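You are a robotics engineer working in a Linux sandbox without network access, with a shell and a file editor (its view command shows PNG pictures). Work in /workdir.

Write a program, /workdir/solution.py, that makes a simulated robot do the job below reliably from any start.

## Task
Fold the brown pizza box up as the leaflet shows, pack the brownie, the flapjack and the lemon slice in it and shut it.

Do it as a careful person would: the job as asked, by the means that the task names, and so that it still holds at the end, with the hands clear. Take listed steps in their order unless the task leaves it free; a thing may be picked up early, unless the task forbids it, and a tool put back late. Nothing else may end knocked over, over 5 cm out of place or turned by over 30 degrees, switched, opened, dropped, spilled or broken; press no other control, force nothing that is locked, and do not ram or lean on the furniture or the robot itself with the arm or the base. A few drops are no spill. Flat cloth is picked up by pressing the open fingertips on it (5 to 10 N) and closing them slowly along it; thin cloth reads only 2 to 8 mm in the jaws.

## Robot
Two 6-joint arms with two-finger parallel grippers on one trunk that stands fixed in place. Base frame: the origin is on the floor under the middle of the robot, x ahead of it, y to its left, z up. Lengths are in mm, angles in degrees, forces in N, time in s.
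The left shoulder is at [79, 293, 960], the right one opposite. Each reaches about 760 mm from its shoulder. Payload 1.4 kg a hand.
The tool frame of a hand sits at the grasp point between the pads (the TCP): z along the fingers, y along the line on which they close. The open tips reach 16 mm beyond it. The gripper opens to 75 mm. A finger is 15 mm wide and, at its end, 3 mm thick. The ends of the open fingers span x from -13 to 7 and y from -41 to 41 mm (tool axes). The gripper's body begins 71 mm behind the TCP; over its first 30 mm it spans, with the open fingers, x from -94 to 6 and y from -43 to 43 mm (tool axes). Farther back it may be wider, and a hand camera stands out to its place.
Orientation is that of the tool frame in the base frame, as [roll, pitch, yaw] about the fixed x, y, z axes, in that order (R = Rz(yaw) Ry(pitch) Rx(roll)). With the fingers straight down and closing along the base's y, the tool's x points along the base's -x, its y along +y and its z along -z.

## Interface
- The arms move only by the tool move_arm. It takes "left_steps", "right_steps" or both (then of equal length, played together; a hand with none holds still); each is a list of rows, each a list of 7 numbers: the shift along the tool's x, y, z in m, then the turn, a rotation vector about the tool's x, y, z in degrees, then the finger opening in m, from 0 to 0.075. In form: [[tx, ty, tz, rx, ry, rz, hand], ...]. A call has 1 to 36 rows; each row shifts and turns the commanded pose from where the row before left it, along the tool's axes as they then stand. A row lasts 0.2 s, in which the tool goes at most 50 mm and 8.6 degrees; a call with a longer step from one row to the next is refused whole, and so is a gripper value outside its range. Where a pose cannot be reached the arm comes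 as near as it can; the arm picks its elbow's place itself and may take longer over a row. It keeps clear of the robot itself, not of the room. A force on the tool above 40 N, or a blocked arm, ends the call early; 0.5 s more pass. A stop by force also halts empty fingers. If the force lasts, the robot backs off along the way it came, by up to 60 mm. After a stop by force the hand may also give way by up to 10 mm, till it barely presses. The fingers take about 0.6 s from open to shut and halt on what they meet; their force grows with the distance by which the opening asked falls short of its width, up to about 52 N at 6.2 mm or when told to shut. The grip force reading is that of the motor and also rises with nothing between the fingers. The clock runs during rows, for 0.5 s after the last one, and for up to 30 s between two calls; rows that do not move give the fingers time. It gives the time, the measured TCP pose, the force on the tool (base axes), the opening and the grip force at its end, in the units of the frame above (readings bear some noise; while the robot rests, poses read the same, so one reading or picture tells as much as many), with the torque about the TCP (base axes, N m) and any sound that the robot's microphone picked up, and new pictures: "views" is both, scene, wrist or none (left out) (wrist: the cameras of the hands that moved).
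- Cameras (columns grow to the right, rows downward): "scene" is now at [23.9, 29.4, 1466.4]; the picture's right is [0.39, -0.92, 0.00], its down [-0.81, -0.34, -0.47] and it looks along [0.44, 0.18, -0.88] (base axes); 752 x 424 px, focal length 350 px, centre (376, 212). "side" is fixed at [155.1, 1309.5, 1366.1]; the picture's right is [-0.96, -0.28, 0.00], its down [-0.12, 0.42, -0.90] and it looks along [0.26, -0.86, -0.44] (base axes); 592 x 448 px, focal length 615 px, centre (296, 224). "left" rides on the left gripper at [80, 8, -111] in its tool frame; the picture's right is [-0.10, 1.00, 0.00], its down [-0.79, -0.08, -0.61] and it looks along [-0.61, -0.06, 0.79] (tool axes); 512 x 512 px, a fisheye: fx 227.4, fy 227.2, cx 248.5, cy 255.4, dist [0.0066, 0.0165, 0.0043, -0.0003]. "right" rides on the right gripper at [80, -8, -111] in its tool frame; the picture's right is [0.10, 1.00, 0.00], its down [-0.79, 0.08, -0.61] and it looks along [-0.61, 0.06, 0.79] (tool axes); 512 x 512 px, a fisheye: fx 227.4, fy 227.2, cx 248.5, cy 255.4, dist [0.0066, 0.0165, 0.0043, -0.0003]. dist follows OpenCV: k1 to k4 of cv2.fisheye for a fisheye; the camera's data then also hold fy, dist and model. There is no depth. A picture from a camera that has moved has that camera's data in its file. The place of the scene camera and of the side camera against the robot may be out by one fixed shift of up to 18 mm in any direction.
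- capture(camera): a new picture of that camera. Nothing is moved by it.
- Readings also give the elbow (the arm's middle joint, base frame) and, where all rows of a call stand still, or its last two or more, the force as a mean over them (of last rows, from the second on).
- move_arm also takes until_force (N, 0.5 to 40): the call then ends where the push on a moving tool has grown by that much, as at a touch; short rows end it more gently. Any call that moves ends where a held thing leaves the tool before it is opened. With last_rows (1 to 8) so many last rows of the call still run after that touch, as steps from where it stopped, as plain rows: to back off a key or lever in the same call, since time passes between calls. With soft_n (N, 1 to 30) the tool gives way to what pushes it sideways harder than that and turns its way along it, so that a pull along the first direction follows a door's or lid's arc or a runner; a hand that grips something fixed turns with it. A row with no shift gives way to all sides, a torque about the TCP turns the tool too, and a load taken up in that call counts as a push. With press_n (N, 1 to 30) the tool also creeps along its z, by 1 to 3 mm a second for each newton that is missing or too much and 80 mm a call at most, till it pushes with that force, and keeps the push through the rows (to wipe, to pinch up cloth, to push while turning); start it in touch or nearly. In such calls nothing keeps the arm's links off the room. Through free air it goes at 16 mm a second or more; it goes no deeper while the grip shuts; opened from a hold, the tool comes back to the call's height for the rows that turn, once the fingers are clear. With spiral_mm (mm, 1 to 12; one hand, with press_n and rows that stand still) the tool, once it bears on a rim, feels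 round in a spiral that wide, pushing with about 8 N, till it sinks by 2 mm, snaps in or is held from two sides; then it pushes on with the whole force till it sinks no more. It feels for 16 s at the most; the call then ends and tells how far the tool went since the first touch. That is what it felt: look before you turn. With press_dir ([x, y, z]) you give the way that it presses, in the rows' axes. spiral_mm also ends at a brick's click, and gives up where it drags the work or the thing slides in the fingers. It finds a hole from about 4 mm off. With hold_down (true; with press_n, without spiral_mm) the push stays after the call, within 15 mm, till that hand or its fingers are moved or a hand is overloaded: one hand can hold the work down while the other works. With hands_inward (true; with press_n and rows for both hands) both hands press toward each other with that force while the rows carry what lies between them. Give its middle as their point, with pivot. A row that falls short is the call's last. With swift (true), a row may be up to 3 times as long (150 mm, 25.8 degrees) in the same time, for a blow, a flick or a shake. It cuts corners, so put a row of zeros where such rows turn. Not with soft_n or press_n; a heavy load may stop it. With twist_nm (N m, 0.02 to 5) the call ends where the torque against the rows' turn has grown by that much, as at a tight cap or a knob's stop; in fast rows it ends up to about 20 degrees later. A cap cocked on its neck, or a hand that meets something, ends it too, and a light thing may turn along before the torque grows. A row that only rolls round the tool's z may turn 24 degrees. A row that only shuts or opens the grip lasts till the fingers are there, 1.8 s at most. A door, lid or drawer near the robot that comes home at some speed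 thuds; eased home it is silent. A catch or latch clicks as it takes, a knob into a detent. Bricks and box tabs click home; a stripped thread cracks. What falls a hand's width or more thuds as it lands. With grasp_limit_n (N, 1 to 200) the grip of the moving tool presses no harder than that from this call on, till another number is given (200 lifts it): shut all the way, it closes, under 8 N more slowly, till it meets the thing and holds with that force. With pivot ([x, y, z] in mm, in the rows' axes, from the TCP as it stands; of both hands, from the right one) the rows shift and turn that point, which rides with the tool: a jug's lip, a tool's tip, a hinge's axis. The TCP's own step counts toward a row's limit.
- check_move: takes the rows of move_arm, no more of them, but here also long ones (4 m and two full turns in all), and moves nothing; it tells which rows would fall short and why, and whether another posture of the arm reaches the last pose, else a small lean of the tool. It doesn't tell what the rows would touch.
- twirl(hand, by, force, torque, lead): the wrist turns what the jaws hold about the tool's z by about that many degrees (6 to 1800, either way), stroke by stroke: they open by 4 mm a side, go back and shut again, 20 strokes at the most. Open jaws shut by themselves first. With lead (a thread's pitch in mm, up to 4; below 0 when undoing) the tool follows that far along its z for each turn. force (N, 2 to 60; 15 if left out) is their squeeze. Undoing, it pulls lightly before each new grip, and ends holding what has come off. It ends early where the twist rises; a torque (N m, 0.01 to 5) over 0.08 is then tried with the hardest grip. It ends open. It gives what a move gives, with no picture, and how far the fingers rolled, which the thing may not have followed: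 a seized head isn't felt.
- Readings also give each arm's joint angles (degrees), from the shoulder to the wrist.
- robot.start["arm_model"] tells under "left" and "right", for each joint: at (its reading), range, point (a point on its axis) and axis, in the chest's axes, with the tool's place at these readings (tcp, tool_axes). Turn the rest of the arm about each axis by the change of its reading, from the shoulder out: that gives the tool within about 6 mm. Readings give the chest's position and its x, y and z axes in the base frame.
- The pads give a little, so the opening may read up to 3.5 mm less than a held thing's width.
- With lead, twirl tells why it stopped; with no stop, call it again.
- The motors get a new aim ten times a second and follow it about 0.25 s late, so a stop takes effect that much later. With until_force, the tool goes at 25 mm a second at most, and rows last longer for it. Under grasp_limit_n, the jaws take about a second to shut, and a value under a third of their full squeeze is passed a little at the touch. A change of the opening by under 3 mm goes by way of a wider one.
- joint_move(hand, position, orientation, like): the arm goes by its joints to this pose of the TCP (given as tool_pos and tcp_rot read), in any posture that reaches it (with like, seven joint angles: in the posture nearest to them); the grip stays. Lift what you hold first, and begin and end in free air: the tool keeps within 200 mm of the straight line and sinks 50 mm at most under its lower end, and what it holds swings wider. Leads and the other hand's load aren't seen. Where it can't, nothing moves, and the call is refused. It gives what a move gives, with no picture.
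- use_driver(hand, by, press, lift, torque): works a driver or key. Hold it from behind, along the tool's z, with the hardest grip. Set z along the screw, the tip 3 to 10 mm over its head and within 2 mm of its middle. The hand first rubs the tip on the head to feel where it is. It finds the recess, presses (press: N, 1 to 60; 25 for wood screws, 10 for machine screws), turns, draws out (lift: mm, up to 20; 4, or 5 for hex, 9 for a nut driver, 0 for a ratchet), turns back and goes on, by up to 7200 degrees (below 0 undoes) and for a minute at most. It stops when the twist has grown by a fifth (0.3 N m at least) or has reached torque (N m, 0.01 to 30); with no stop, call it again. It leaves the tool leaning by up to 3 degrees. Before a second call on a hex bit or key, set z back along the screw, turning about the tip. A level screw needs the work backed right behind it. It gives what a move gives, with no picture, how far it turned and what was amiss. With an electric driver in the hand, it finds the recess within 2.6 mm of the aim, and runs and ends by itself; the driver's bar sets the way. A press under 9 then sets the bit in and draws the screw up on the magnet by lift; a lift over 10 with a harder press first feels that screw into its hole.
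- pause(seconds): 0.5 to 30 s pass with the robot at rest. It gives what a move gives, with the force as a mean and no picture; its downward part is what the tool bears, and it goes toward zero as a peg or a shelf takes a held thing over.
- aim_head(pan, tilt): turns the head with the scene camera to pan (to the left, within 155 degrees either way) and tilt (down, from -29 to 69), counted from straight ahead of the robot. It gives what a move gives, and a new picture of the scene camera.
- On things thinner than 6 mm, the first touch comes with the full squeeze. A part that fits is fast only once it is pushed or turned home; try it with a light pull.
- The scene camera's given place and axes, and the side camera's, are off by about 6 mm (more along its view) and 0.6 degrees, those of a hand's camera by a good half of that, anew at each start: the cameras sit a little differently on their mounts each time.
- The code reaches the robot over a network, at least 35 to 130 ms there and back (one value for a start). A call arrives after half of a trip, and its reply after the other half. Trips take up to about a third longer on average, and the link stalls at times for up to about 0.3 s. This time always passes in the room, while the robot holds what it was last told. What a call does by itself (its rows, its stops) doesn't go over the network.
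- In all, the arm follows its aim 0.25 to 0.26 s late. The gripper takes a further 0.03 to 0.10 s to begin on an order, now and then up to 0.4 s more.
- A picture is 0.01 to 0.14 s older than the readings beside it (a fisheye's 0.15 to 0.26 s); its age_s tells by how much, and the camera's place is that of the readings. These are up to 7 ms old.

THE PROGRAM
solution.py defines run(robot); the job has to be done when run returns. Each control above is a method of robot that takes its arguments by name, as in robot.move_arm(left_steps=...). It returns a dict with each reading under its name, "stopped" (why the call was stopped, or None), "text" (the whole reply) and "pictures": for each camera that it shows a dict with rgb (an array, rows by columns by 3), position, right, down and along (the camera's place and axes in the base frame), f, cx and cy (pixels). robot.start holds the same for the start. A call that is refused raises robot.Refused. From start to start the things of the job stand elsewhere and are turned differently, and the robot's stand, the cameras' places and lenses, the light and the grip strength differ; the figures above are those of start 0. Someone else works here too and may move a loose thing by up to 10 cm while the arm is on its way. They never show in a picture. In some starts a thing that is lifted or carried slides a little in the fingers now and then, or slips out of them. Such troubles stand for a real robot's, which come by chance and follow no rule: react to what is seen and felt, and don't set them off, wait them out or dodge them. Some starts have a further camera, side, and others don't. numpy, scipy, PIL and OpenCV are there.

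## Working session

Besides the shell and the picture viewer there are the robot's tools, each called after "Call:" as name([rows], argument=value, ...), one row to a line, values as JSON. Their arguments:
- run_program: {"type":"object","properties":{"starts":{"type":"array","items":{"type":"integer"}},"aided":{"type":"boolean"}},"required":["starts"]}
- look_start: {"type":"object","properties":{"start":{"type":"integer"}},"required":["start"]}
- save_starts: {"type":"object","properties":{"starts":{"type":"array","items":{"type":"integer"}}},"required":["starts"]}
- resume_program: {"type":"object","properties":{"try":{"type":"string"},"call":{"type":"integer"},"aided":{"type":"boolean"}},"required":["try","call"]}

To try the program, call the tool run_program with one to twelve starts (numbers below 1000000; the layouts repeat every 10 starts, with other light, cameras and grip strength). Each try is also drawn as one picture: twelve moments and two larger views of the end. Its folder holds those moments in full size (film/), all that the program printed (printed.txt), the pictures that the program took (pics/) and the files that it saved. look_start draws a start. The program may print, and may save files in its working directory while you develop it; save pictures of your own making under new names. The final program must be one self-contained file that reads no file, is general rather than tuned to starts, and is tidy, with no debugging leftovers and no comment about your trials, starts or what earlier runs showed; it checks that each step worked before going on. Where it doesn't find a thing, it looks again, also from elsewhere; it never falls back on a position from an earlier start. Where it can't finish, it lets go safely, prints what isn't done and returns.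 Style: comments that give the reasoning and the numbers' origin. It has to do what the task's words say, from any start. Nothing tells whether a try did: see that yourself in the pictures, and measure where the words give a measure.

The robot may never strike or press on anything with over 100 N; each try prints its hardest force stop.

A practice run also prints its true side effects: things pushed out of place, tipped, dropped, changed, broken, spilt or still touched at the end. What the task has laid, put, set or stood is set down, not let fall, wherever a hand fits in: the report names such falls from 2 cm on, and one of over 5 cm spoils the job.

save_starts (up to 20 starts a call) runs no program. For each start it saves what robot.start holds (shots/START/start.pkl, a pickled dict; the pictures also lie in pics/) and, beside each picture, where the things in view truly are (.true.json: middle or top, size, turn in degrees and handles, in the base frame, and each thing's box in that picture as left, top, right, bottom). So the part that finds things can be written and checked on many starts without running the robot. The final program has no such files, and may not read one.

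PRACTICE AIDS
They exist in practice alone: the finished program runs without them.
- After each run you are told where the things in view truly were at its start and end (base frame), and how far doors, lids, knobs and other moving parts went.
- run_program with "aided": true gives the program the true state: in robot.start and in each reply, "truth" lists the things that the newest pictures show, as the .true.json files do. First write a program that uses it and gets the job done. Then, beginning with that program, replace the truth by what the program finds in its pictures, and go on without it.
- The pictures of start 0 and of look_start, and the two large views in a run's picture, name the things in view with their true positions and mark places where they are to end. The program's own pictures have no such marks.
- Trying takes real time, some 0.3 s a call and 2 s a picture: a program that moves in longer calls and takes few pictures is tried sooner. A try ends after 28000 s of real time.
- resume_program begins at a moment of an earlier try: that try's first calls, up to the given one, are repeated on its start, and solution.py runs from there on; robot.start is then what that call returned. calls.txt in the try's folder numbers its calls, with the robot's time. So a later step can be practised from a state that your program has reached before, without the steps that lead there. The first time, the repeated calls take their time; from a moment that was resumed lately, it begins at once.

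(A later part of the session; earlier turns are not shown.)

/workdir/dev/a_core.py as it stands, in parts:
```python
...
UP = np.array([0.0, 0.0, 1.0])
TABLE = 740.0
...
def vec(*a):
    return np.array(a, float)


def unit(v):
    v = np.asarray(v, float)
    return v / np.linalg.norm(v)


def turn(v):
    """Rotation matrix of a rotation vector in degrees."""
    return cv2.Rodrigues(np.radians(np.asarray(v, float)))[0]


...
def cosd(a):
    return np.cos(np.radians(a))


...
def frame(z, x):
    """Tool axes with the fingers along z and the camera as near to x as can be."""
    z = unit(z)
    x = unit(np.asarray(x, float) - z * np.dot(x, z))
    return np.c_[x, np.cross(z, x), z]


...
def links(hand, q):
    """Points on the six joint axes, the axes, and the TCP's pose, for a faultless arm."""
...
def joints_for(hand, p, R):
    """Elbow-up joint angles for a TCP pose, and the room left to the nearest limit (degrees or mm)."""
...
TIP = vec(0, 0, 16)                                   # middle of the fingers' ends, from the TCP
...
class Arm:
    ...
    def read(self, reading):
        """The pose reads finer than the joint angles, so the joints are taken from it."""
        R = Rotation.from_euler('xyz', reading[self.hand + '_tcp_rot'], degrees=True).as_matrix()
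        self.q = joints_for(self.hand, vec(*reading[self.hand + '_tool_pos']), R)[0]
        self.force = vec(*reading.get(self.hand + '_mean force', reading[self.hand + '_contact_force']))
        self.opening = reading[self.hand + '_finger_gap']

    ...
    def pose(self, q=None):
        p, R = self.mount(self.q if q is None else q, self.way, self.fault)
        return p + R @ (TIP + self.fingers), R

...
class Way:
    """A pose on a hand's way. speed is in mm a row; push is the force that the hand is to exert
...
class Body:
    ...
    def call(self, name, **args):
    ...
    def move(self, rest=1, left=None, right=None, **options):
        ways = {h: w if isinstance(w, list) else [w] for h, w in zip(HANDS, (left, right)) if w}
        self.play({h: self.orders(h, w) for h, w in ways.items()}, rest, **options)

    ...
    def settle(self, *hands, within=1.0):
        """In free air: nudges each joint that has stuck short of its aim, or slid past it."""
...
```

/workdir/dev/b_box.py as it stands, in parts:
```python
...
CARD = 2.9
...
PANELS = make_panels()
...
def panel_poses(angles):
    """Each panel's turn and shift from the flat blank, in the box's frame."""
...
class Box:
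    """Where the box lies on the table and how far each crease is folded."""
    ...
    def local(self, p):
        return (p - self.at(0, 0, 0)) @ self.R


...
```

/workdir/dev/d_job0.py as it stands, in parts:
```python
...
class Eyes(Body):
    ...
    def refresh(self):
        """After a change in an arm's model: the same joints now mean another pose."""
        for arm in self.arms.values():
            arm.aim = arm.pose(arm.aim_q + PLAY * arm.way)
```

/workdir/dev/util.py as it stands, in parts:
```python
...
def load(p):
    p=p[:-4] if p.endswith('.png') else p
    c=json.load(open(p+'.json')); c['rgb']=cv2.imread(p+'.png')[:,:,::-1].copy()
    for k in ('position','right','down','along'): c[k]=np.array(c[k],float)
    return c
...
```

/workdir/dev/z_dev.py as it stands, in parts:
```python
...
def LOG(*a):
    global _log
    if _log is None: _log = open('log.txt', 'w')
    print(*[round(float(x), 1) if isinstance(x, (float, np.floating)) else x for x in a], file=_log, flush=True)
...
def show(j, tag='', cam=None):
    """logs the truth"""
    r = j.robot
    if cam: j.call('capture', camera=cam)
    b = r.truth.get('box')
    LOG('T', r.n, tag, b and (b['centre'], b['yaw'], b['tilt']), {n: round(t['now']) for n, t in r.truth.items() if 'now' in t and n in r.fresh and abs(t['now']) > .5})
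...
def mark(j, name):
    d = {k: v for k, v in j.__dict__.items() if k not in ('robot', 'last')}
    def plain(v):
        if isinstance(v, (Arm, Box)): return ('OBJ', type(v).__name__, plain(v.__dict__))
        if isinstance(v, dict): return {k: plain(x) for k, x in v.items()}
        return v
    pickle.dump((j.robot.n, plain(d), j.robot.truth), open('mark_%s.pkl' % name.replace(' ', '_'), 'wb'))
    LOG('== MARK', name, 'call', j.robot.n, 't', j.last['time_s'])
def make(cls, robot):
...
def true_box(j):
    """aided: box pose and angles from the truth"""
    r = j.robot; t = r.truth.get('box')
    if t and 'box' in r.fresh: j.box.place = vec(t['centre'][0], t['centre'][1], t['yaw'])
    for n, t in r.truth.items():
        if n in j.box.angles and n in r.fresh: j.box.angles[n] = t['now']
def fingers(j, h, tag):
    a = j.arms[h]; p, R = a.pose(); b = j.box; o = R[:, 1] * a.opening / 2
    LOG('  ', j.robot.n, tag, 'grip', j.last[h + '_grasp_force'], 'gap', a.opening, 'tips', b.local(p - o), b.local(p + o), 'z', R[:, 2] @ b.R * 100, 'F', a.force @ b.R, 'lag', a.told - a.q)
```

```bash
cd /workdir; cut -c1-220 $(ls -d runs/* | tail -1)/log.txt
```

```text
try 16 2.5 10
   49 press grip 0.1 gap 74.7 tips [72.2 29.4  3.3] [146.8  29.8   0.7] z [ -3.5  -0.3 -99.9] F [ 0.3 -1.3 13.8] lag [-0.3  3.9  1.8 -3.7 -1.5  0. ]
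   50 pinch grip 10.0 gap 64.3 tips [74.  28.3  2.5] [138.3  28.7   1.3] z [  -2.    -0.3 -100. ] F [ 5.9 -1.2 15.6] lag [-0.   4.8  2.5 -0.5 -2.3  0.5]
T 51 pinch ([370.0, 140.0, 741.0], -12.0, 0) {'side+': 9}
   52 up grip 3.5 gap 55.4 tips [68.7 29.5  0.3] [120.2  29.6  20.7] z [ 36.8  -0.4 -93. ] F [ 4.4  0.2 16.6] lag [ 0.4  4.4  3.6  7.4 -3.2  2.3]
T 53 up ([364.0, 142.0, 741.0], -12.0, 0) {'side+': 32}
   54 up grip 0.1 gap 49.5 tips [68.5 29.1 -0.6] [111.   29.3  24.9] z [ 51.5  -0.8 -85.7] F [ 3.9 -1.  13.9] lag [ 0.3  4.3  3.9 10.3 -3.2  2.1]
T 55 up ([359.0, 143.0, 741.0], -12.0, 0) {'side+': 11}
T 57 open ([353.0, 145.0, 741.0], -13.0, 0) {'side+': 11}
== MARK a call 57 t 93.3
try 16 2.5 10
   60 press grip 0.1 gap 74.4 tips [74.2 28.1  3.3] [148.6  27.8   1.2] z [  -2.9   -0.1 -100. ] F [ 2.1 -0.6 14.5] lag [ 0.2  3.7  2.  -3.5 -3.1 -0.7]
   61 pinch grip 9.5 gap 64.2 tips [73.5 27.6  2.4] [137.7  27.1   1. ] z [  -2.2   -0.6 -100. ] F [ 3.2 -0.1 15.8] lag [ 0.2  4.7  2.4 -0.5 -2.9  0.7]
T 62 pinch ([354.0, 144.0, 741.0], -13.0, 0) {'side+': 11}
   63 up grip 0.0 gap 51.4 tips [70.7 26.9  1.3] [118.3  26.6  20.5] z [ 37.4  -1.2 -92.7] F [ 3.6  0.4 13.6] lag [ 0.1  4.5  3.2  8.1 -2.9  2.6]
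T 64 up ([345.0, 148.0, 741.0], -14.0, 0) {'side+': 12}
   65 up grip 0.1 gap 50.0 tips [67.7 27.5 -0.5] [110.9  27.3  24.8] z [ 50.6  -1.1 -86.2] F [ 2.9 -0.7 14.7] lag [ 0.2  4.1  4.3  9.3 -2.9  2.6]
T 66 up ([345.0, 148.0, 741.0], -14.0, 0) {'side+': 12}
T 68 open ([341.0, 150.0, 742.0], -14.0, 0) {'side+': 12}
== MARK a call 68 t 107.2
try 16 2.5 10
   72 press grip 0.1 gap 74.9 tips [74.5 28.4  2.7] [149.4  28.3   0.6] z [  -2.7   -0.6 -100. ] F [ 1.2 -1.4 13.4] lag [-0.3  3.6  2.  -3.5 -1.5 -0.8]
   73 pinch grip 7.4 gap 62.1 tips [74.5 28.8  2.3] [136.6  28.4   0.9] z [  -2.3   -0.5 -100. ] F [ 4.2 -1.1 15.5] lag [-0.   4.5  2.4 -0.6 -2.2  0.6]
T 74 pinch ([342.0, 150.0, 741.0], -14.0, 0) {'side+': 12}
   75 up grip 3.4 gap 51.1 tips [69.3 28.5  0.2] [116.9  28.2  18.9] z [ 36.6  -0.9 -93.1] F [ 4.2 -0.1 15.6] lag [ 0.3  4.1  3.6  7.6 -2.9  2.6]
T 76 up ([332.0, 153.0, 741.0], -15.0, 0) {'side+': 28}
   77 up grip 1.0 gap 50.9 tips [67.9 28.2 -0.5] [111.5  28.   25.6] z [ 51.5  -1.1 -85.7] F [ 4.1 -0.4 15. ] lag [ 0.3  4.1  4.  10.2 -3.   3. ]
T 78 up ([332.0, 153.0, 741.0], -15.0, 0) {'side+': 38}
T 80 open ([328.0, 155.0, 741.0], -15.0, 0) {'side+': 13}
== MARK a call 80 t 121.8
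try 16 2.5 10
   83 press grip 0.0 gap 74.5 tips [74.  28.8  2.8] [148.5  29.    0.6] z [  -3.    -0.7 -100. ] F [-2.4 -1.1 14.2] lag [-0.2  3.4  1.9 -3.6 -2.8 -0.9]
   84 pinch grip 9.4 gap 62.2 tips [75.1 28.3  2.3] [137.3  28.3   0.9] z [  -2.3   -1.3 -100. ] F [ 3.5 -1.  15.5] lag [ 0.2  4.2  2.6 -0.7 -2.6  0.4]
T 85 pinch ([330.0, 154.0, 741.0], -15.0, 0) {'side+': 14}
   # 86 ['stops so far: 1, the hardest at 40 N', 'stopped in row 5 (left hand): the force on the tool passed its limit at 40 N (the readings are from after the stop); the commanded pose is now the measured one']
```

```bash
cd /workdir; dev/vw . -c 136,200,376,400 -k 2 -n 3 left; python3 - <<'E'
import cv2
im=cv2.imread('/workdir/tmp/a.png'); print(im.shape); h=400
import numpy as np
t=[im[r*400:(r+1)*400,c*480:(c+1)*480] for r in range(im.shape[0]//400) for c in range(3)]
cv2.imwrite('/workdir/tmp/a.png',np.vstack([np.hstack([t[0],t[1],t[2]]),np.hstack([t[8],t[9],t[10]])]))
E
```

```text
/workdir/runs/026_start4 ['059_left', '067_left', '070_left', '072_left', '074_left', '081_left', '083_left', '085_left', '088_left', '095_left', '097_left', '099_left', '102_left', '108_left']
(2000, 1440, 3)
```

View /workdir/tmp/a.png

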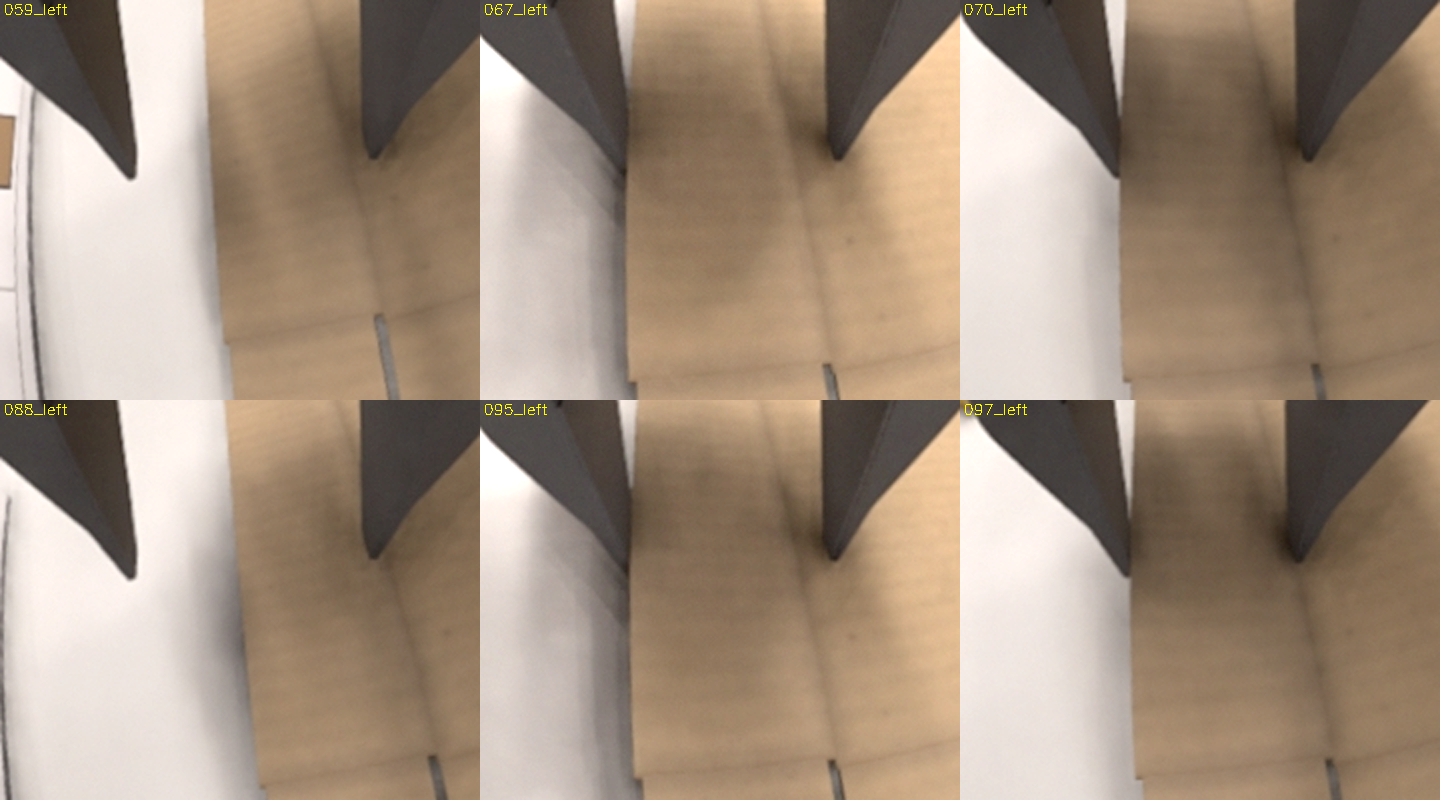

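```bash
cd /workdir/dev; python3 - <<'E'
import pickle
n,d,t=pickle.load(open('/workdir/runs/006_start4/mark_cal.pkl','rb')); print(d['box'], d['arms']['left'][2]['fault'].round(1), d['arms']['left'][2]['fingers'], d['arms']['left'][2]['drag'])
E
cat ../runs/006_start4/log.txt | cut -c1-200 | head -30; sed -n '/^def run/,/^RESUME/p' ../runs/006_start4/solution.py | head -20
```

```text
('OBJ', 'Box', {'place': array([383.22422504, 139.45355681, -10.39477189]), 'angles': {'front': 0.0, 'top': 0.0, 'inner': 0.0, 'back': 0.0, 'lid': 0.0, 'flap': 0.0, 'side+': 0.0, 'front ear+': 0.0, 'back ear+': 0.0, 'wing+': 0.0, 'side-': 0.0, 'front ear-': 0.0, 'back ear-': 0.0, 'wing-': 0.0}}) [-0.3  0.1  1.   0.9  1.9  0.9  1.9 -0.6  3.9 -0.2 -1.1 -0.  -2.7 -1.2
 -0.1 -0.3  0.  -0.3] [ 1.6606071   1.50710366 -3.61987795] [[0.4 1.2 1.1 0.8 0.7 0.6]
 [0.4 1.2 1.1 0.8 0.7 0.6]]
left tip [ 1.6  1.7 -3.7] fit True
left tip [ 2.4  1.4 -3.9] fit True
left tip [ 1.6  1.6 -3.6] fit True
left tip [ 1.2  1.2 -3.4] fit True
left tip [ 1.7  1.8 -3.7] fit True
left tip [ 2.4  1.  -3.5] fit True
right tip [ 0.4 -4.4  6.1] fit True
right tip [-0.1 -4.3  6.1] fit True
right tip [ 0.9 -4.6  4.9] fit True
right tip [ 0.7 -4.3  5.4] fit True
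right tip [ 0.3 -4.4  5.9] fit True
right tip [ 0.  -4.5  5.8] fit True
resid [0.8 1.2 1.2 1.3 1.5 1.5] box [383.2 139.5 -10.4] [(array([-0.3,  0.1,  1. ,  0.9,  1.9,  0.9,  1.9, -0.6,  3.9, -0.2, -1.1, -0. , -2.7, -1.2, -0.1, -0.3,  0. , -0.3]), array([ 1.7,  1.5, -3.6])
== MARK cal call 27 t 53.6
  28  l at [-35.2  57.9   8.1] miss [-5.2 -2.1 -3.4] lag [ 0.1  1.1  0.2 -0.3 -0.4 -0.6] F [0.6 0.2 1. ] gap 0.3
  31 settled l at [-28.8  59.7  11.5] miss [ 1.2 -0.3  0. ] lag [ 0.4  1.  -0.8 -0.6 -0.7 -0.6] F [-3.5  0.7  1.1] gap 0.3
  34 settled l at [-28.4  60.9  12. ] miss [1.6 0.9 0.5] lag [ 0.5 -1.2 -0.5 -0.8  0.6  0.7] F [-0.   0.6 -1.1] gap 0.3
  35 6 l at [-27.2  60.3   7.8] miss [2.8 0.3 0.3] lag [ 0.5  1.   0.6 -0.6  0.6  0.6] F [0.6 0.4 2.2] gap 0.3
  36 3 l at [-30.7  60.3   4. ] miss [-0.7  0.3 -0.5] lag [ 0.3  1.   0.6 -0.7  0.3  0.5] F [-0.3  1.1  3. ] gap 0.3
  37 0 l at [-30.6  60.4   3.7] miss [-0.6  0.4  2.2] lag [ 0.3  1.4  0.7 -1.2  0.3  0.5] F [-1.2  0.7  5.5] gap 0.3
  38 -3 l at [-30.6  60.3   3.5] miss [-0.6  0.3  5. ] lag [ 0.3  1.8  0.8 -1.7  0.3  0.5] F [-0.4  1.   7.6] gap 0.3
  39 -6 l at [-30.8  60.2   3. ] miss [-0.8  0.2  7.5] lag [ 0.3  2.2  0.8 -2.2  0.3  0.6] F [-1.5  1.1  9.2] gap 0.3
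  40 push 3 l at [-29.6  60.2   4.2] miss [0.4 0.2 2.7] lag [ 0.3  0.  -0.1 -0.3  0.4  0.4] F [-1.2  0.2  2.4] gap 0.3
  41 push 6 l at [-29.7  60.1   3.8] miss [0.3 0.1 2.3] lag [ 0.3  0.6  0.1 -0.9  0.5  0.3] F [-1.6  0.7  2.4] gap 0.3
  42 push 10 l at [-29.4  60.2   3.4] miss [0.6 0.2 1.9] lag [ 0.3  1.5  0.5 -1.6  0.6  0.3] F [0.6 0.3 5.7] gap 0.3
  43 push 15 l at [-29.5  60.1   3. ] miss [0.5 0.1 1.5] lag [ 0.2  2.4  1.1 -2.8  0.7  0.3] F [-0.3  0.3  9.9] gap 0.3
[[0.3 1.1 0.8 0.8 0.6 0.5]
 [0.5 1.  0.7 0.7 0.7 0.7]]
  45  r at [-35.2 -64.    7.9] miss [-5.2 -4.  -3.6] lag [ 0.1  1.2  0.6 -1.3 -0.1 -0.1] F [ 0.4 -1.   1.8] gap 0.1
  48 settled r at [-30.4 -60.1  11.1] miss [-0.4 -0.1 -0.4] lag [ 0.3  1.2 -1.2  1.5 -0.6 -0.7] F [-1.  -4.   2.3] gap 0.1
def run(robot):
    j = make(Eyes, robot)
    t = j.robot.truth['box']
    j.box = Box(*t['centre'][:2], t['yaw'])
    j.move(left=j.park_way('left'), right=j.park_way('right'))
    j.survey()
    mark(j, 'cal')
    b = j.box
    for h, X, Y, out in (('left', -30, 60, 0), ('right', -30, -60, 35)):
        p = b.at(X, Y, 1.5); R = hand_axes(h, p, out)
        j.move(**{h: [Way(p + 60 * UP, R, 0), Way(p + 10 * UP, R, speed=10)]}); where(j, h)
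        for i in range(2): j.settle(h); where(j, h, 'settled')
        for dz in (6, 3, 0, -3, -6):
            j.move(**{h: Way(p + dz * UP, R, speed=3)}, rest=2); where(j, h, dz)
        for f in (3, 6, 10, 15):
            j.move(**{h: Way(p, R, push=-f * UP)}, rest=2); where(j, h, 'push %d' % f)
        j.move(**{h: [Way(p, R), Way(p + 80 * UP, R), j.park_way(h)]})
        LOG(j.arms[h].drag)

RESUME = None
```

```bash
cd /workdir/dev; python3 - <<'E'
s=open('z_dev.py').read()
s=s.replace("j.box.place = vec(t['centre'][0], t['centre'][1], t['yaw'])","j.box.place = vec(t['centre'][0], t['centre'][1], t['yaw']) + getattr(j, 'gauge', (-5.3, 6.6, .65))")
open('z_dev.py','w').write(s)
E
cat >> b_box.py <<'E'


def crease(box, name, along=0.0):
    """A crease in the room: the point `along` mm from its middle (counted in the blank's x or y),
    its axis, and the parent panel's outward direction and normal."""
    parent, at, axis, line = PANELS[name]
    R, t = panel_poses(box.angles)[parent]
    run = abs(axis)
    on = line[np.linalg.norm(np.cross(line - at, axis), axis=1) < 0.1] @ run
    p = at + run * ((on.min() + on.max()) / 2 + along)
    return box.at(*(R @ p + t)), box.R @ R @ axis, box.R @ R @ np.cross(UP, axis), box.R @ R @ UP
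E
cat > plan.py <<'E'
import sys; sys.path.insert(0,'/workdir')
exec(''.join(open('/workdir/dev/'+f).read() for f in ['a_core.py','b_box.py','c_see.py','d_job0.py']))
np.set_printoptions(precision=1, suppress=True, linewidth=220)
def hull(g):
    P=[]
    for s in (-1,1):
        P+=[(7,s*(g/2+22),-72,0),(-50,s*(g/2+15),-50,0),(-92,s*(g/2+15),-72,0),(6,s*42,-85,0),(-94,s*42,-85,0),(-44,s*42,-85,0),(6,s*42,-105,0),(-94,s*42,-105,0),(7,s*(g/2+12),-36,0),(-25,s*(g/2+9),-25,0)]
    P+=[(86,0,-133,18),(50,0,-135,8),(15,0,-135,8),(-44,0,-135,30),(-44,0,-165,30),(-44,0,-195,32),(-80,0,-115,15)]
    return np.array(P,float)
def balls(hand,p,R,g=3):
    q,room=joints_for(hand,p-R@TIP,R)
    P,A,_,_=links(hand,q); H=hull(g)
    out=[np.c_[p+H[:,:3]@R.T,H[:,3]]]
    d=unit(P[4]-P[3]); o=np.cross(A[3],d); 
    o=-o if o@unit(P[3]-P[2])<0 else o
    e=[(*(P[4]+o*60),38),(*P[3],42)]
    for t in np.linspace(0,1,7): e.append((*(P[2]+(P[3]-P[2])*t+(0,0,45*(1-t))),42))
    for t in np.linspace(0,1,7): e.append((*(P[1]+(P[2]-P[1])*t),45))
    return np.r_[out[0],np.array(e)],room,q
def to_box(B,box,skip=()):
    best=(1e9,'')
    for n,(R,t) in panel_poses(box.angles).items():
        if n in skip: continue
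        L=(box.local(B[:,:3])-t)@R; line=PANELS[n][3]
        d=(np.linalg.norm(L-np.clip(L,line.min(0),line.max(0)),axis=1)-B[:,3]-1.5).min()
        best=min(best,(d,n))
    return best
def apart(B1,B2):
    return (np.linalg.norm(B1[:,None,:3]-B2[None,:,:3],axis=2)-B1[:,None,3]-B2[None,:,3]).min()
def fold_axes(box,name,lean,flip,pitch):
    C,A,O,N=crease(box,name)
    return turn(A*lean)@frame(-N,A*flip)@turn((0,pitch,0))
E
cat > o5.py <<'E'
exec(open('/workdir/dev/plan.py').read())
def best(hand,box,name,kind):
    res=[]
    for flip in (1,-1):
      for pitch in ((-15,0,15) if kind=='raise' else (-30,-15,0,15,30)):
        for s in (-40,0,40):
            C,A,O,N=crease(box,name,s); m=99
            for lean in ((-4,20,42) if kind=='raise' else (0,30,62)):
                R=fold_axes(box,name,lean,flip,pitch); Q=turn(A*lean)
                p=C-15*O+Q@O*32 if kind=='raise' else C+Q@N*20
                B,room,q=balls(hand,p,R,64 if kind=='raise' else 3)
                m=min(m,room,((B[:,2]-B[:,3]).min()-TABLE-3)*3)
            res.append((m,flip,pitch,s))
    return max(res)
for x in (400,430):
  for y in (100,180,260,340):
    for yaw in (-30,-15,0,15,30,45):
        box=Box(x,y,yaw)
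        print(x,y,yaw,' '.join('%s %4d %4d |'%(n,best('left',box,n,'raise')[0],best('left',box,n,'over')[0]) for n in ('side+','side-','wing+','wing-','flap')))
E
python3 o5.py
```

```text
400 100 -30 side+   14   16 | side-    4  -40 | wing+   13   14 | wing-    6  -36 | flap   38   25 |
400 100 -15 side+   23   17 | side-   10  -27 | wing+   25   16 | wing-    9  -30 | flap   44   26 |
400 100 0 side+   33   21 | side-   13  -13 | wing+   35   11 | wing-   15  -17 | flap   44   26 |
400 100 15 side+   43   30 | side-   25    4 | wing+   29    6 | wing-   20    0 | flap   44   30 |
400 100 30 side+   44   30 | side-   41   11 | wing+   24   16 | wing-   22   13 | flap   33   25 |
400 100 45 side+   44   26 | side-   44   25 | wing+   25   26 | wing-   28   24 | flap   18   17 |
400 180 -30 side+   31   12 | side-   14  -17 | wing+    5   17 | wing-    4  -29 | flap   12   22 |
400 180 -15 side+   30   13 | side-   12  -19 | wing+   28   17 | wing-    8  -21 | flap   44   30 |
400 180 0 side+   34   17 | side-   16  -14 | wing+   35   18 | wing-   16  -14 | flap   44   26 |
400 180 15 side+   41   30 | side-   22   -2 | wing+   33    8 | wing-   18   -5 | flap   44   27 |
400 180 30 side+   44   30 | side-   33   11 | wing+   20    0 | wing-   16    6 | flap   34   30 |
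400 180 45 side+   44   28 | side-   44   20 | wing+   16   11 | wing-   16   14 | flap   33   27 |
400 260 -30 side+   39   21 | side-   18   -7 | wing+   -1   23 | wing-    9  -20 | flap    5    1 |
400 260 -15 side+   35   12 | side-   16  -15 | wing+   21   19 | wing-   10  -18 | flap   34   25 |
400 260 0 side+   34   11 | side-   16  -15 | wing+   34   22 | wing-   12  -14 | flap   44   30 |
400 260 15 side+   38   20 | side-   18   -8 | wing+   39   19 | wing-   17   -9 | flap   44   26 |
400 260 30 side+   43   30 | side-   26    4 | wing+   29    7 | wing-   21    0 | flap   42   27 |
400 260 45 side+   44   30 | side-   37   11 | wing+   16   -4 | wing-   16    9 | flap   33   30 |
400 340 -30 side+   43   30 | side-   26    4 | wing+  -13    6 | wing-    9   -8 | flap  -48  -18 |
400 340 -15 side+   38   20 | side-   18   -8 | wing+    0   22 | wing-    9  -19 | flap    5    7 |
400 340 0 side+   34   11 | side-   16  -15 | wing+   24   19 | wing-   10  -17 | flap   36   25 |
400 340 15 side+   35   12 | side-   16  -15 | wing+   35   23 | wing-   12  -14 | flap   44   30 |
400 340 30 side+   39   21 | side-   18   -7 | wing+   38   18 | wing-   17   -8 | flap   44   26 |
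400 340 45 side+   44   30 | side-   27    6 | wing+   26    2 | wing-   19    0 | flap   41   28 |
430 100 -30 side+  -11   15 | side-   -1  -40 | wing+  -14   -1 | wing-    0  -46 | flap   14   25 |
430 100 -15 side+    1   17 | side-    3  -37 | wing+    6   13 | wing-    2  -38 | flap   44   26 |
430 100 0 side+   20   16 | side-   11  -23 | wing+   28   15 | wing-    9  -24 | flap   44   26 |
430 100 15 side+   36   27 | side-   19   -4 | wing+   33    7 | wing-   18   -7 | flap   44   30 |
430 100 30 side+   44   30 | side-   35   11 | wing+   31   22 | wing-   27   11 | flap   33   25 |
430 100 45 side+   44   26 | side-   43   25 | wing+   31   26 | wing-   33   21 | flap   24   14 |
430 180 -30 side+   23   15 | side-    9  -27 | wing+    5   -1 | wing-   -8  -35 | flap   -3   11 |
430 180 -15 side+   19   18 | side-    6  -37 | wing+   16   15 | wing-    7  -35 | flap   43   25 |
430 180 0 side+   27   15 | side-   11  -22 | wing+   28   16 | wing-   11  -24 | flap   44   26 |
430 180 15 side+   36   24 | side-   16  -10 | wing+   34   11 | wing-   16  -13 | flap   44   27 |
430 180 30 side+   44   30 | side-   28    9 | wing+   27    3 | wing-   20    3 | flap   41   30 |
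430 180 45 side+   44   29 | side-   44   14 | wing+   23   16 | wing-   22   13 | flap   33   24 |
430 260 -30 side+   34   20 | side-   16  -13 | wing+   -3    0 | wing-   -8  -31 | flap  -14   -1 |
430 260 -15 side+   27   13 | side-   11  -21 | wing+    7   16 | wing-    1  -30 | flap   12   23 |
430 260 0 side+   27   15 | side-   10  -22 | wing+   24   16 | wing-   11  -25 | flap   44   30 |
430 260 15 side+   33   18 | side-   16  -14 | wing+   34   16 | wing-   15  -15 | flap   44   26 |
430 260 30 side+   40   28 | side-   21   -2 | wing+   33    6 | wing-   18   -6 | flap   44   28 |
430 260 45 side+   44   30 | side-   34   11 | wing+   22   -2 | wing-   16    6 | flap   34   30 |
430 340 -30 side+   40   28 | side-   21   -2 | wing+  -12    1 | wing-  -15  -30 | flap  -69  -37 |
430 340 -15 side+   33   18 | side-   16  -14 | wing+   -1    0 | wing-   -4  -32 | flap   -2    0 |
430 340 0 side+   27   15 | side-   10  -22 | wing+    9   16 | wing-    1  -31 | flap   25   25 |
430 340 15 side+   27   13 | side-   11  -21 | wing+   27   18 | wing-   11  -23 | flap   44   29 |
430 340 30 side+   34   20 | side-   16  -13 | wing+   35   15 | wing-   16  -16 | flap   44   26 |
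430 340 45 side+   41   30 | side-   23    0 | wing+   29    7 | wing-   19   -4 | flap   44   29 |
```

```bash
cd /workdir/dev; cat > o6.py <<'E'
exec(open('/workdir/dev/o5.py').read().split('for x in')[0])
for x in (340,360,380):
  for y in (60,140,220,300):
    print(x,y,end=' ')
    for yaw in (-15,0,15,25):
        box=Box(x,y,yaw)
        print(yaw,' '.join('%s %4d'%(n,best('left',box,n,'over')[0]) for n in ('side-','wing-')),end=' | ')
    print()
print('right')
for x in (380,430):
  for y in (40,100,160,220):
    print(x,y,end=' ')
    for yaw in (-30,-15,0,15):
        box=Box(x,y,yaw)
        print(yaw,' '.join('%s %4d %4d'%(n,best('right',box,n,'raise')[0],best('right',box,n,'over')[0]) for n in ('side-','side+')),end=' | ')
    print()
E
python3 o6.py
```

```text
340 60 -15 side-  -12 wing-  -14 | 0 side-    3 wing-   -2 | 15 side-   11 wing-   11 | 25 side-   21 wing-   15 | 
340 140 -15 side-   -6 wing-   -7 | 0 side-    2 wing-    0 | 15 side-   11 wing-    7 | 25 side-   15 wing-    9 | 
340 220 -15 side-   -4 wing-   -1 | 0 side-    0 wing-    1 | 15 side-    9 wing-    7 | 25 side-   11 wing-    9 | 
340 300 -15 side-    2 wing-    4 | 0 side-   -1 wing-    1 | 15 side-    2 wing-    4 | 25 side-    8 wing-    7 | 
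360 60 -15 side-  -15 wing-  -17 | 0 side-   -2 wing-   -7 | 15 side-   11 wing-    9 | 25 side-   15 wing-   12 | 
360 140 -15 side-  -12 wing-  -12 | 0 side-   -2 wing-   -4 | 15 side-   11 wing-    3 | 25 side-   11 wing-    9 | 
360 220 -15 side-   -9 wing-   -7 | 0 side-   -3 wing-   -4 | 15 side-    5 wing-    2 | 25 side-   11 wing-    6 | 
360 300 -15 side-   -1 wing-   -1 | 0 side-   -6 wing-   -4 | 15 side-   -1 wing-   -1 | 25 side-    4 wing-    2 | 
380 60 -15 side-  -22 wing-  -25 | 0 side-   -8 wing-  -12 | 15 side-   11 wing-    7 | 25 side-   11 wing-   14 | 
380 140 -15 side-  -16 wing-  -16 | 0 side-   -8 wing-  -10 | 15 side-    7 wing-    0 | 25 side-   11 wing-    8 | 
380 220 -15 side-  -14 wing-  -12 | 0 side-   -9 wing-  -10 | 15 side-    0 wing-   -2 | 25 side-    9 wing-    3 | 
380 300 -15 side-   -6 wing-   -9 | 0 side-  -11 wing-  -10 | 15 side-   -6 wing-   -6 | 25 side-    0 wing-   -1 | 
right
380 40 -30 side-   44   25 side+   44   26 | -15 side-   31   11 side+   39   25 | 0 side-   12  -15 side+   10   20 | 15 side-    4  -35 side+    5   11 | 
380 100 -30 side-   44   25 side+   44   25 | -15 side-   27   11 side+   11   25 | 0 side-    4  -20 side+   -5    1 | 15 side-   -3  -48 side+  -23   -1 | 
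380 160 -30 side-   33   11 side+   10   18 | -15 side-    4   11 side+  -25   10 | 0 side-  -25  -36 side+  -10    1 | 15 side-  -14  -50 side+  -56  -26 | 
380 220 -30 side-  -22   11 side+  -29   11 | -15 side-  -38   -7 side+  -30    8 | 0 side-  -34  -50 side+  -42  -18 | 15 side-  -38  -76 side+  -93  -63 | 
430 40 -30 side-   39   11 side+   35   25 | -15 side-   17    3 side+    0   22 | 0 side-   -4  -34 side+    3    0 | 15 side-   -7  -50 side+  -40  -10 | 
430 100 -30 side-   34   11 side+    6   19 | -15 side-    4   -4 side+  -17    4 | 0 side-  -19  -46 side+  -18    0 | 15 side-  -21  -56 side+  -66  -35 | 
430 160 -30 side-   -2   11 side+  -27   11 | -15 side-  -32  -25 side+  -22    6 | 0 side-  -25  -50 side+  -48  -21 | 15 side-  -38  -84 side+  -97  -63 | 
430 220 -30 side-  -44   11 side+  -44    6 | -15 side-  -49  -50 side+  -31  -28 | 0 side-  -34  -54 side+  -82  -56 | 15 side-  -75 -116 side+ -132  -78 | 
```

```bash
cd /workdir/dev; cat > f_fold.py <<'E'


def fold_axes(box, name, lean, flip=1, pitch=0.0):
    """Jaws across a crease, fingers square to the parent panel, then leaning the way that it folds."""
    _, A, _, N = crease(box, name)
    return turn(A * lean) @ frame(-N, A * flip) @ turn((0, pitch, 0))


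def panel_length(name):
    _, at, axis, line = PANELS[name]
    return ((line - at) @ np.cross(UP, axis)).max()


class Folder(Eyes):
    def stroke(self, hand, name, flip, along=0.0, press=14.0, shove=2.0, squeeze=9.0, leans=(), hold=0):
        box, arm = self.box, self.arms[hand]
        C, A, O, N = crease(box, name, along)
        L, set_at = panel_length(name), box.angles[name]

        def way(inside, lean, gap, z=0.0, order=None, **more):
            inner = C - O * inside + (CARD / 2 + z) * UP
            return Way(inner + turn(A * lean) @ O * gap / 2, fold_axes(box, name, lean, flip),
                       gap if order is None else order, at=inner, **more)

        inside = 70 - L * cosd(set_at)
        down = -press * UP
        self.move(**{hand: [way(inside, -2, 75, 50, free=True), way(inside, -2, 75, 12, speed=12)]}, grasp_limit_n=200)
        self.settle(hand)
        self.move(**{hand: [way(inside, -3, 75, 0, speed=4), way(inside, -3, 75, 3, push=down)]}); fingers(self, hand, 'press')
        self.move(**{hand: way(inside - 1, -2.5, 68, 2, 0, push=down - shove * O)}, grasp_limit_n=squeeze, rest=5); fingers(self, hand, 'pinch')
        for part in leans:
            gap = arm.opening
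            self.move(**{hand: [way(inside - 1, t, gap, 1.5, 0, push=down - shove * O) for t in part]}, rest=hold); fingers(self, hand, part[-1])
            if arm.opening < 40:
                break
            show(self, 'up', hand)
        p, R = arm.pose()
        self.move(**{hand: [Way(p, R, arm.opening + 8, push=down / 3), Way(p + 10 * UP, R, 75), way(inside, 0, 75, 60)]}, grasp_limit_n=200)
        show(self, 'set', hand); true_box(self)
E
cat > e.py <<'E'
def run(robot):
    j = make(Folder, robot); b = j.box
    j.arms['left'].fingers[2] += 1.5; j.arms['right'].fingers[2] += 1.5; j.refresh()
    j.stroke('left', 'side+', -1, 20, leans=[(2, 6, 10), (13,), (16,), (20,), (25,), (30,)], hold=8)
    mark(j, 'a')
    j.stroke('left', 'side+', -1, 20, press=12, squeeze=7, leans=[(2, 7, 12, 17), (23, 28), (34, 40)], hold=4)
    mark(j, 'b')
    j.stroke('left', 'wing+', -1, 20, press=12, shove=2, squeeze=7, leans=[(2, 6, 10), (13,), (16,), (20,), (25,), (30,)], hold=8)
    mark(j, 'c')
E
../mk -r 006 cal f_fold.py e.py; ./dry
```

```text
resume 006_start4 call 27
dry ok {'left': np.float64(9.6), 'leftlag': np.float64(6.0)}
```

Call:
resume_program(try="006_start4", call=27, aided=true)

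```text
start 4: the program ran to its end; ended at 105 s after 27 calls; force stops 0; side effects: none; picture: runs/027_start4/film.png
truly, at the start (base frame, mm): brown pizza box middle [389.0, 133.0, 741.0], turned -11.0 degrees; brownie middle [327.0, -165.0, 750.0], turned 137.0 degrees; brown pizza box inside top [389.0, 135.0, 743.0], turned -11.0 degrees; flapjack middle [475.0, -177.0, 750.0], turned 128.0 degrees; lemon slice middle [594.0, -144.0, 750.0], turned 126.0 degrees; brown pizza box left side middle [273.0, 156.0, 741.0], turned to 0.0 degrees (shut 90.0, open 0.0); brown pizza box back wall middle [412.0, 254.0, 741.0], turned to -0.0 degrees (shut 90.0, open 0.0); brown pizza box left back ear middle [296.0, 276.0, 741.0], turned to 0.0 degrees (shut 90.0, open 0.0); brown pizza box right side middle [505.0, 110.0, 741.0], turned to 0.0 degrees (shut 90.0, open 0.0); brown pizza box front wall middle [365.0, 12.0, 741.0], turned to -0.0 degrees (shut 90.0, open 0.0); brown pizza box left front ear middle [249.0, 35.0, 741.0], turned to -0.0 degrees (shut 90.0, open 0.0); brown pizza box right back ear middle [528.0, 230.0, 741.0], turned to 0.0 degrees (shut 90.0, open 0.0); brown pizza box wall top middle [359.0, -17.0, 741.0], turned to -0.0 degrees (shut 90.0, open 0.0); brown pizza box lid middle [435.0, 370.0, 741.0], turned to 0.0 degrees (shut 90.0, open 0.0); brown pizza box left lid wing middle [330.0, 394.0, 741.0], turned to 0.0 degrees (shut 90.0, open 0.0); brown pizza box inner wall middle [353.0, -46.0, 741.0], turned to -0.0 degrees (shut 90.0, open 0.0)
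truly, at the end (base frame, mm): brown pizza box middle [347.0, 143.0, 742.0], turned -13.0 degrees; brownie middle [327.0, -165.0, 750.0], turned 137.0 degrees; brown pizza box inside top [348.0, 144.0, 743.0], turned -13.0 degrees; flapjack middle [475.0, -177.0, 750.0], turned 128.0 degrees; lemon slice middle [594.0, -144.0, 750.0], turned 126.0 degrees; brown pizza box right lid wing middle [506.0, 358.0, 742.0], turned to 0.8 degrees (shut 90.0, open 0.0); brown pizza box lid middle [400.0, 378.0, 741.0], turned to 0.0 degrees (shut 90.0, open 0.0); brown pizza box right back ear middle [489.0, 236.0, 742.0], turned to 0.1 degrees (shut 90.0, open 0.0); brown pizza box lid flap middle [425.0, 489.0, 742.0], turned to 0.1 degrees (shut 90.0, open 0.0); brown pizza box back wall middle [374.0, 263.0, 742.0], turned to -0.0 degrees (shut 90.0, open 0.0); brown pizza box left lid wing middle [295.0, 405.0, 742.0], turned to 0.1 degrees (shut 90.0, open 0.0); brown pizza box right side middle [463.0, 117.0, 742.0], turned to 0.2 degrees (shut 90.0, open 0.0); brown pizza box left back ear middle [259.0, 288.0, 742.0], turned to 0.1 degrees (shut 90.0, open 0.0); leaflet middle [744.0, 141.0, 873.0], turned -88.0 degrees; brown pizza box left side middle [232.0, 168.0, 742.0], turned to 0.1 degrees (shut 90.0, open 0.0); brown pizza box right front ear middle [436.0, -3.0, 742.0], turned to 0.0 degrees (shut 90.0, open 0.0)
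truly, parts that move: brown pizza box left side turns from 90 (shut) to 0 (open) degrees: 0 at the start, 0 to 0.1 on the way, 0.1 at the end; brown pizza box back wall turns from 90 (shut) to 0 (open) degrees: -0 at the start, -0.1 to 0.1 on the way, -0 at the end; brown pizza box left back ear turns from 90 (shut) to 0 (open) degrees: 0 at the start, 0 to 0.2 on the way, 0.1 at the end; brown pizza box right side turns from 90 (shut) to 0 (open) degrees: 0 at the start, 0 to 0.8 on the way, 0.2 at the end; brown pizza box front wall turns from 90 (shut) to 0 (open) degrees: -0 at the start, -0 to 0.1 on the way, 0.1 at the end; brown pizza box left front ear turns from 90 (shut) to 0 (open) degrees: -0 at the start, -0 to -0 on the way, -0 at the end; brown pizza box right back ear turns from 90 (shut) to 0 (open) degrees: 0 at the start, 0 to 0.1 on the way, 0.1 at the end; brown pizza box wall top turns from 90 (shut) to 0 (open) degrees: -0 at the start, -0 to -0 on the way, -0 at the end
```

```bash
cd /workdir; cat > lg <<'E'
#!/bin/bash
cut -c1-${1:-200} $(ls -d /workdir/runs/* | tail -1)/log.txt | sed 's/  */ /g; s/\[ /[/g; s/ \]/]/g'
E
chmod +x lg; ./lg 150
```

```text
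 32 press grip 0.1 gap 75.1 tips [79.4 16.5 3.2] [154.5 16.7 0.6] z [-3.4 -0.9 -99.9] F [-5.3 2.1 9.2] lag [-0.1 3. 0.9 -2.8 -2.4 -0.5]
 33 pinch grip 10.1 gap 64.0 tips [81.5 15.6 2.] [145.5 15.5 0.3] z [-2.7 -1.3 -100.] F [2.9 -0.1 12.3] lag [0.3 3.5 2.9 -0.7 -2. 0.
 34 10 grip 6.9 gap 0.0 tips [83.5 18.4 1.7] [83.5 18.4 1.7] z [9.9 0.5 -99.5] F [2.1 -1. 12.3] lag [-0.2 3.6 2. -0.4 -1.6 0.5]
T 36 set ([376.0, 136.0, 741.0], -12.0, 0) {}
== MARK a call 36 t 73.9
 41 press grip 0.1 gap 74.9 tips [74.7 20.1 4.6] [149.5 20.4 0.8] z [-5. 0.6 -99.9] F [-3.7 2.2 7.1] lag [0. 2.5 0.3 -3.1 -2.7 -0.5]
 42 pinch grip 4.7 gap 64.3 tips [80.8 19.2 2.6] [145. 19.4 0.8] z [-2.9 -0.1 -100.] F [7.1 -0.3 10.8] lag [0.5 2.9 2.4 -0.4 -2.5 0.7
 43 17 grip 0.2 gap 19.6 tips [77.1 20.2 2.1] [96.1 20.3 6.7] z [23.3 0.8 -97.2] F [2.6 -0.7 10.5] lag [-0. 2.8 1.8 2.2 -1.9 0.8]
T 45 set ([359.0, 140.0, 741.0], -14.0, 0) {}
== MARK b call 45 t 89.2
 50 press grip 0.1 gap 74.2 tips [65.7 260.5 2.7] [139.8 260.8 -0.4] z [-4.2 0.1 -99.9] F [-4.7 -0.5 7.2] lag [0.2 2.4 0.3 -0.7 -2.5 0.2
 51 pinch grip 7.8 gap 60.8 tips [68.4 261.3 1.2] [129.1 261.8 -0.8] z [-3.3 0.5 -99.9] F [6. 0.6 10.8] lag [-0.4 3. 2.1 1.6 -3. -0.5
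 52 10 grip 0.0 gap 20.4 tips [65. 259.1 1.1] [85.2 259.3 3.6] z [11.9 -0.7 -99.3] F [2.8 -0.1 11.] lag [-0.3 3.1 1.7 2.4 -3. 0.4]
T 54 set ([347.0, 143.0, 742.0], -13.0, 0) {'wing+': 1}
== MARK c call 54 t 105.2
```

```bash
cd /workdir/dev; cat > e.py <<'E'
def run(robot):
    j = make(Folder, robot); b = j.box; h = 'left'; arm = j.arms[h]; name = 'side+'
    j.arms['left'].fingers[2] += 1.5; j.arms['right'].fingers[2] += 1.5; j.refresh()
    p, R = arm.aim
    j.move(left=Way(p + 40 * UP, R, 75)); show(j, 'start', 'left'); true_box(j)
    for i in range(3):
        j.stroke('left', 'side+', -1, 20, press=12, shove=1, squeeze=7, leans=[(2, 7, 12, 17), (23, 28), (34, 40)], hold=4)
        if b.angles[name] > 24: break
    mark(j, 'b')
    C, A, O, N = crease(b, name, 20)
    def way(lean, gap, r=10, out=0, **k):
        return Way(C + turn(A * lean) @ (N * r + O * out), fold_axes(b, name, lean, -1), gap, **k)
    j.move(left=[way(0, 75, 60, 22), way(0, 75, 12, 22, speed=10)]); j.settle(h)
    j.move(left=[way(0, 75, 0, 22, speed=4), way(0, 75, 1, 22, push=-5 * UP)]); fingers(j, h, 'down')
    j.move(left=[way(0, g, 1.5, max(g / 2 - 14, 0), push=-5 * UP) for g in (65, 55, 45, 35, 25, 15, 5, 0)], rest=3); fingers(j, h, 'shut'); show(j, 'shut', h)
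    mark(j, 'c')
    for lean in (20, 40, 20, 40, 60, 40, 60):
        j.move(left=[way(lean, 0, 3, push=-3 * UP)], rest=3); fingers(j, h, lean); LOG('torque', j.last['left_torque'])
    show(j, 'over', h)
    j.call('pause', seconds=25)
    j.move(left=[way(30, 0, 3)], rest=3); fingers(j, h, 30); LOG('torque', j.last['left_torque'])
    j.move(left=[way(0, 0, 3)], rest=3); fingers(j, h, 0); LOG('torque', j.last['left_torque'])
    j.move(left=[way(0, 30, 3), way(0, 30, 90)], rest=3); show(j, 'set', h); true_box(j)
    mark(j, 'd')
E
../mk -r 026 a f_fold.py e.py; ./dry
```

```text
resume 026_start4 call 80
dry ok {'left': np.float64(6.7), 'leftlag': np.float64(4.8)}
```

Call:
resume_program(try="026_start4", call=80, aided=true)

```text
start 4: the program crashed; ended at 186 s after 40 calls; force stops 1, the hardest at 50 N; side effects: bake box right side is still touched; picture: runs/028_start4/film.png
truly, at the start (base frame, mm): brown pizza box middle [389.0, 133.0, 741.0], turned -11.0 degrees; brownie middle [327.0, -165.0, 750.0], turned 137.0 degrees; brown pizza box inside top [389.0, 135.0, 743.0], turned -11.0 degrees; flapjack middle [475.0, -177.0, 750.0], turned 128.0 degrees; lemon slice middle [594.0, -144.0, 750.0], turned 126.0 degrees; brown pizza box left side middle [273.0, 156.0, 741.0], turned to 0.0 degrees (shut 90.0, open 0.0); brown pizza box back wall middle [412.0, 254.0, 741.0], turned to -0.0 degrees (shut 90.0, open 0.0); brown pizza box left back ear middle [296.0, 276.0, 741.0], turned to 0.0 degrees (shut 90.0, open 0.0); brown pizza box right side middle [505.0, 110.0, 741.0], turned to 0.0 degrees (shut 90.0, open 0.0); brown pizza box front wall middle [365.0, 12.0, 741.0], turned to -0.0 degrees (shut 90.0,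 open 0.0); brown pizza box left front ear middle [249.0, 35.0, 741.0], turned to -0.0 degrees (shut 90.0, open 0.0); brown pizza box right back ear middle [528.0, 230.0, 741.0], turned to 0.0 degrees (shut 90.0, open 0.0); brown pizza box wall top middle [359.0, -17.0, 741.0], turned to -0.0 degrees (shut 90.0, open 0.0); brown pizza box lid middle [435.0, 370.0, 741.0], turned to 0.0 degrees (shut 90.0, open 0.0); brown pizza box left lid wing middle [330.0, 394.0, 741.0], turned to 0.0 degrees (shut 90.0, open 0.0); brown pizza box inner wall middle [353.0, -46.0, 741.0], turned to -0.0 degrees (shut 90.0, open 0.0)
truly, at the end (base frame, mm): brown pizza box middle [287.0, 160.0, 741.0], turned -20.0 degrees; brownie middle [327.0, -165.0, 750.0], turned 137.0 degrees; brown pizza box inside top [288.0, 161.0, 743.0], turned -20.0 degrees; flapjack middle [475.0, -177.0, 750.0], turned 128.0 degrees; lemon slice middle [594.0, -144.0, 750.0], turned 126.0 degrees; brown pizza box right side middle [370.0, 130.0, 768.0], turned to 97.3 degrees (shut 90.0, open 0.0); brown pizza box right back ear middle [411.0, 245.0, 768.0], turned to 0.1 degrees (shut 90.0, open 0.0); brown pizza box back wall middle [329.0, 276.0, 741.0], turned to 0.0 degrees (shut 90.0, open 0.0); brown pizza box right front ear middle [329.0, 14.0, 768.0], turned to -0.0 degrees (shut 90.0, open 0.0); brown pizza box front wall middle [246.0, 43.0, 742.0], turned to 0.3 degrees (shut 90.0, open 0.0); brown pizza box wall top middle [236.0, 15.0, 742.0], turned to -0.0 degrees (shut 90.0, open 0.0); brown pizza box left side middle [176.0, 199.0, 742.0], turned to 0.1 degrees (shut 90.0, open 0.0); brown pizza box left back ear middle [217.0, 315.0, 742.0], turned to 0.3 degrees (shut 90.0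, open 0.0); brown pizza box inner wall middle [226.0, -12.0, 742.0], turned to -0.0 degrees (shut 90.0, open 0.0); brown pizza box right lid wing middle [471.0, 354.0, 742.0], turned to 0.6 degrees (shut 90.0, open 0.0); brown pizza box lid middle [368.0, 387.0, 741.0], turned to -0.0 degrees (shut 90.0, open 0.0)
truly, parts that move: brown pizza box left side turns from 90 (shut) to 0 (open) degrees: 0 at the start, 0 to 0.1 on the way, 0.1 at the end; brown pizza box back wall turns from 90 (shut) to 0 (open) degrees: -0 at the start, -0 to 1.7 on the way, 0 at the end; brown pizza box left back ear turns from 90 (shut) to 0 (open) degrees: 0 at the start, 0 to 0.4 on the way, 0.3 at the end; brown pizza box right side turns from 90 (shut) to 0 (open) degrees: 0 at the start, 0 to 97.3 on the way, 97.3 at the end; brown pizza box front wall turns from 90 (shut) to 0 (open) degrees: -0 at the start, -0 to 0.4 on the way, 0.3 at the end; brown pizza box left front ear turns from 90 (shut) to 0 (open) degrees: -0 at the start, -0 to -0 on the way, -0 at the end; brown pizza box right back ear turns from 90 (shut) to 0 (open) degrees: 0 at the start, 0 to 0.1 on the way, 0.1 at the end; brown pizza box wall top turns from 90 (shut) to 0 (open) degrees: -0 at the start, -0.1 to -0 on the way, -0 at the end
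Traceback (most recent call last):
  File "solution.py", line 715, in run
    j.move(left=[way(lean, 0, 3, push=-3 * UP)], rest=3); fingers(j, h, lean); LOG('torque', j.last['left_torque'])
    ~~~~~~^^^^^^^^^^^^^^^^^^^^^^^^^^^^^^^^^^^^^^^^^^^^^^
  File "solution.py", line 235, in move
    self.play({h: self.orders(h, w) for h, w in ways.items()}, rest, **options)
    ~~~~~~~~~^^^^^^^^^^^^^^^^^^^^^^^^^^^^^^^^^^^^^^^^^^^^^^^^^^^^^^^^^^^^^^^^^^
  File "solution.py", line 230, in play
    raise Failed('a move was cut short: %s' % (reply['stopped'] or [
<run_path>.Failed: a move was cut short: stopped in row 3 (left hand): the force on the tool passed its limit at 50 N (the readings are from after the stop); the commanded pose is now the measured one
```

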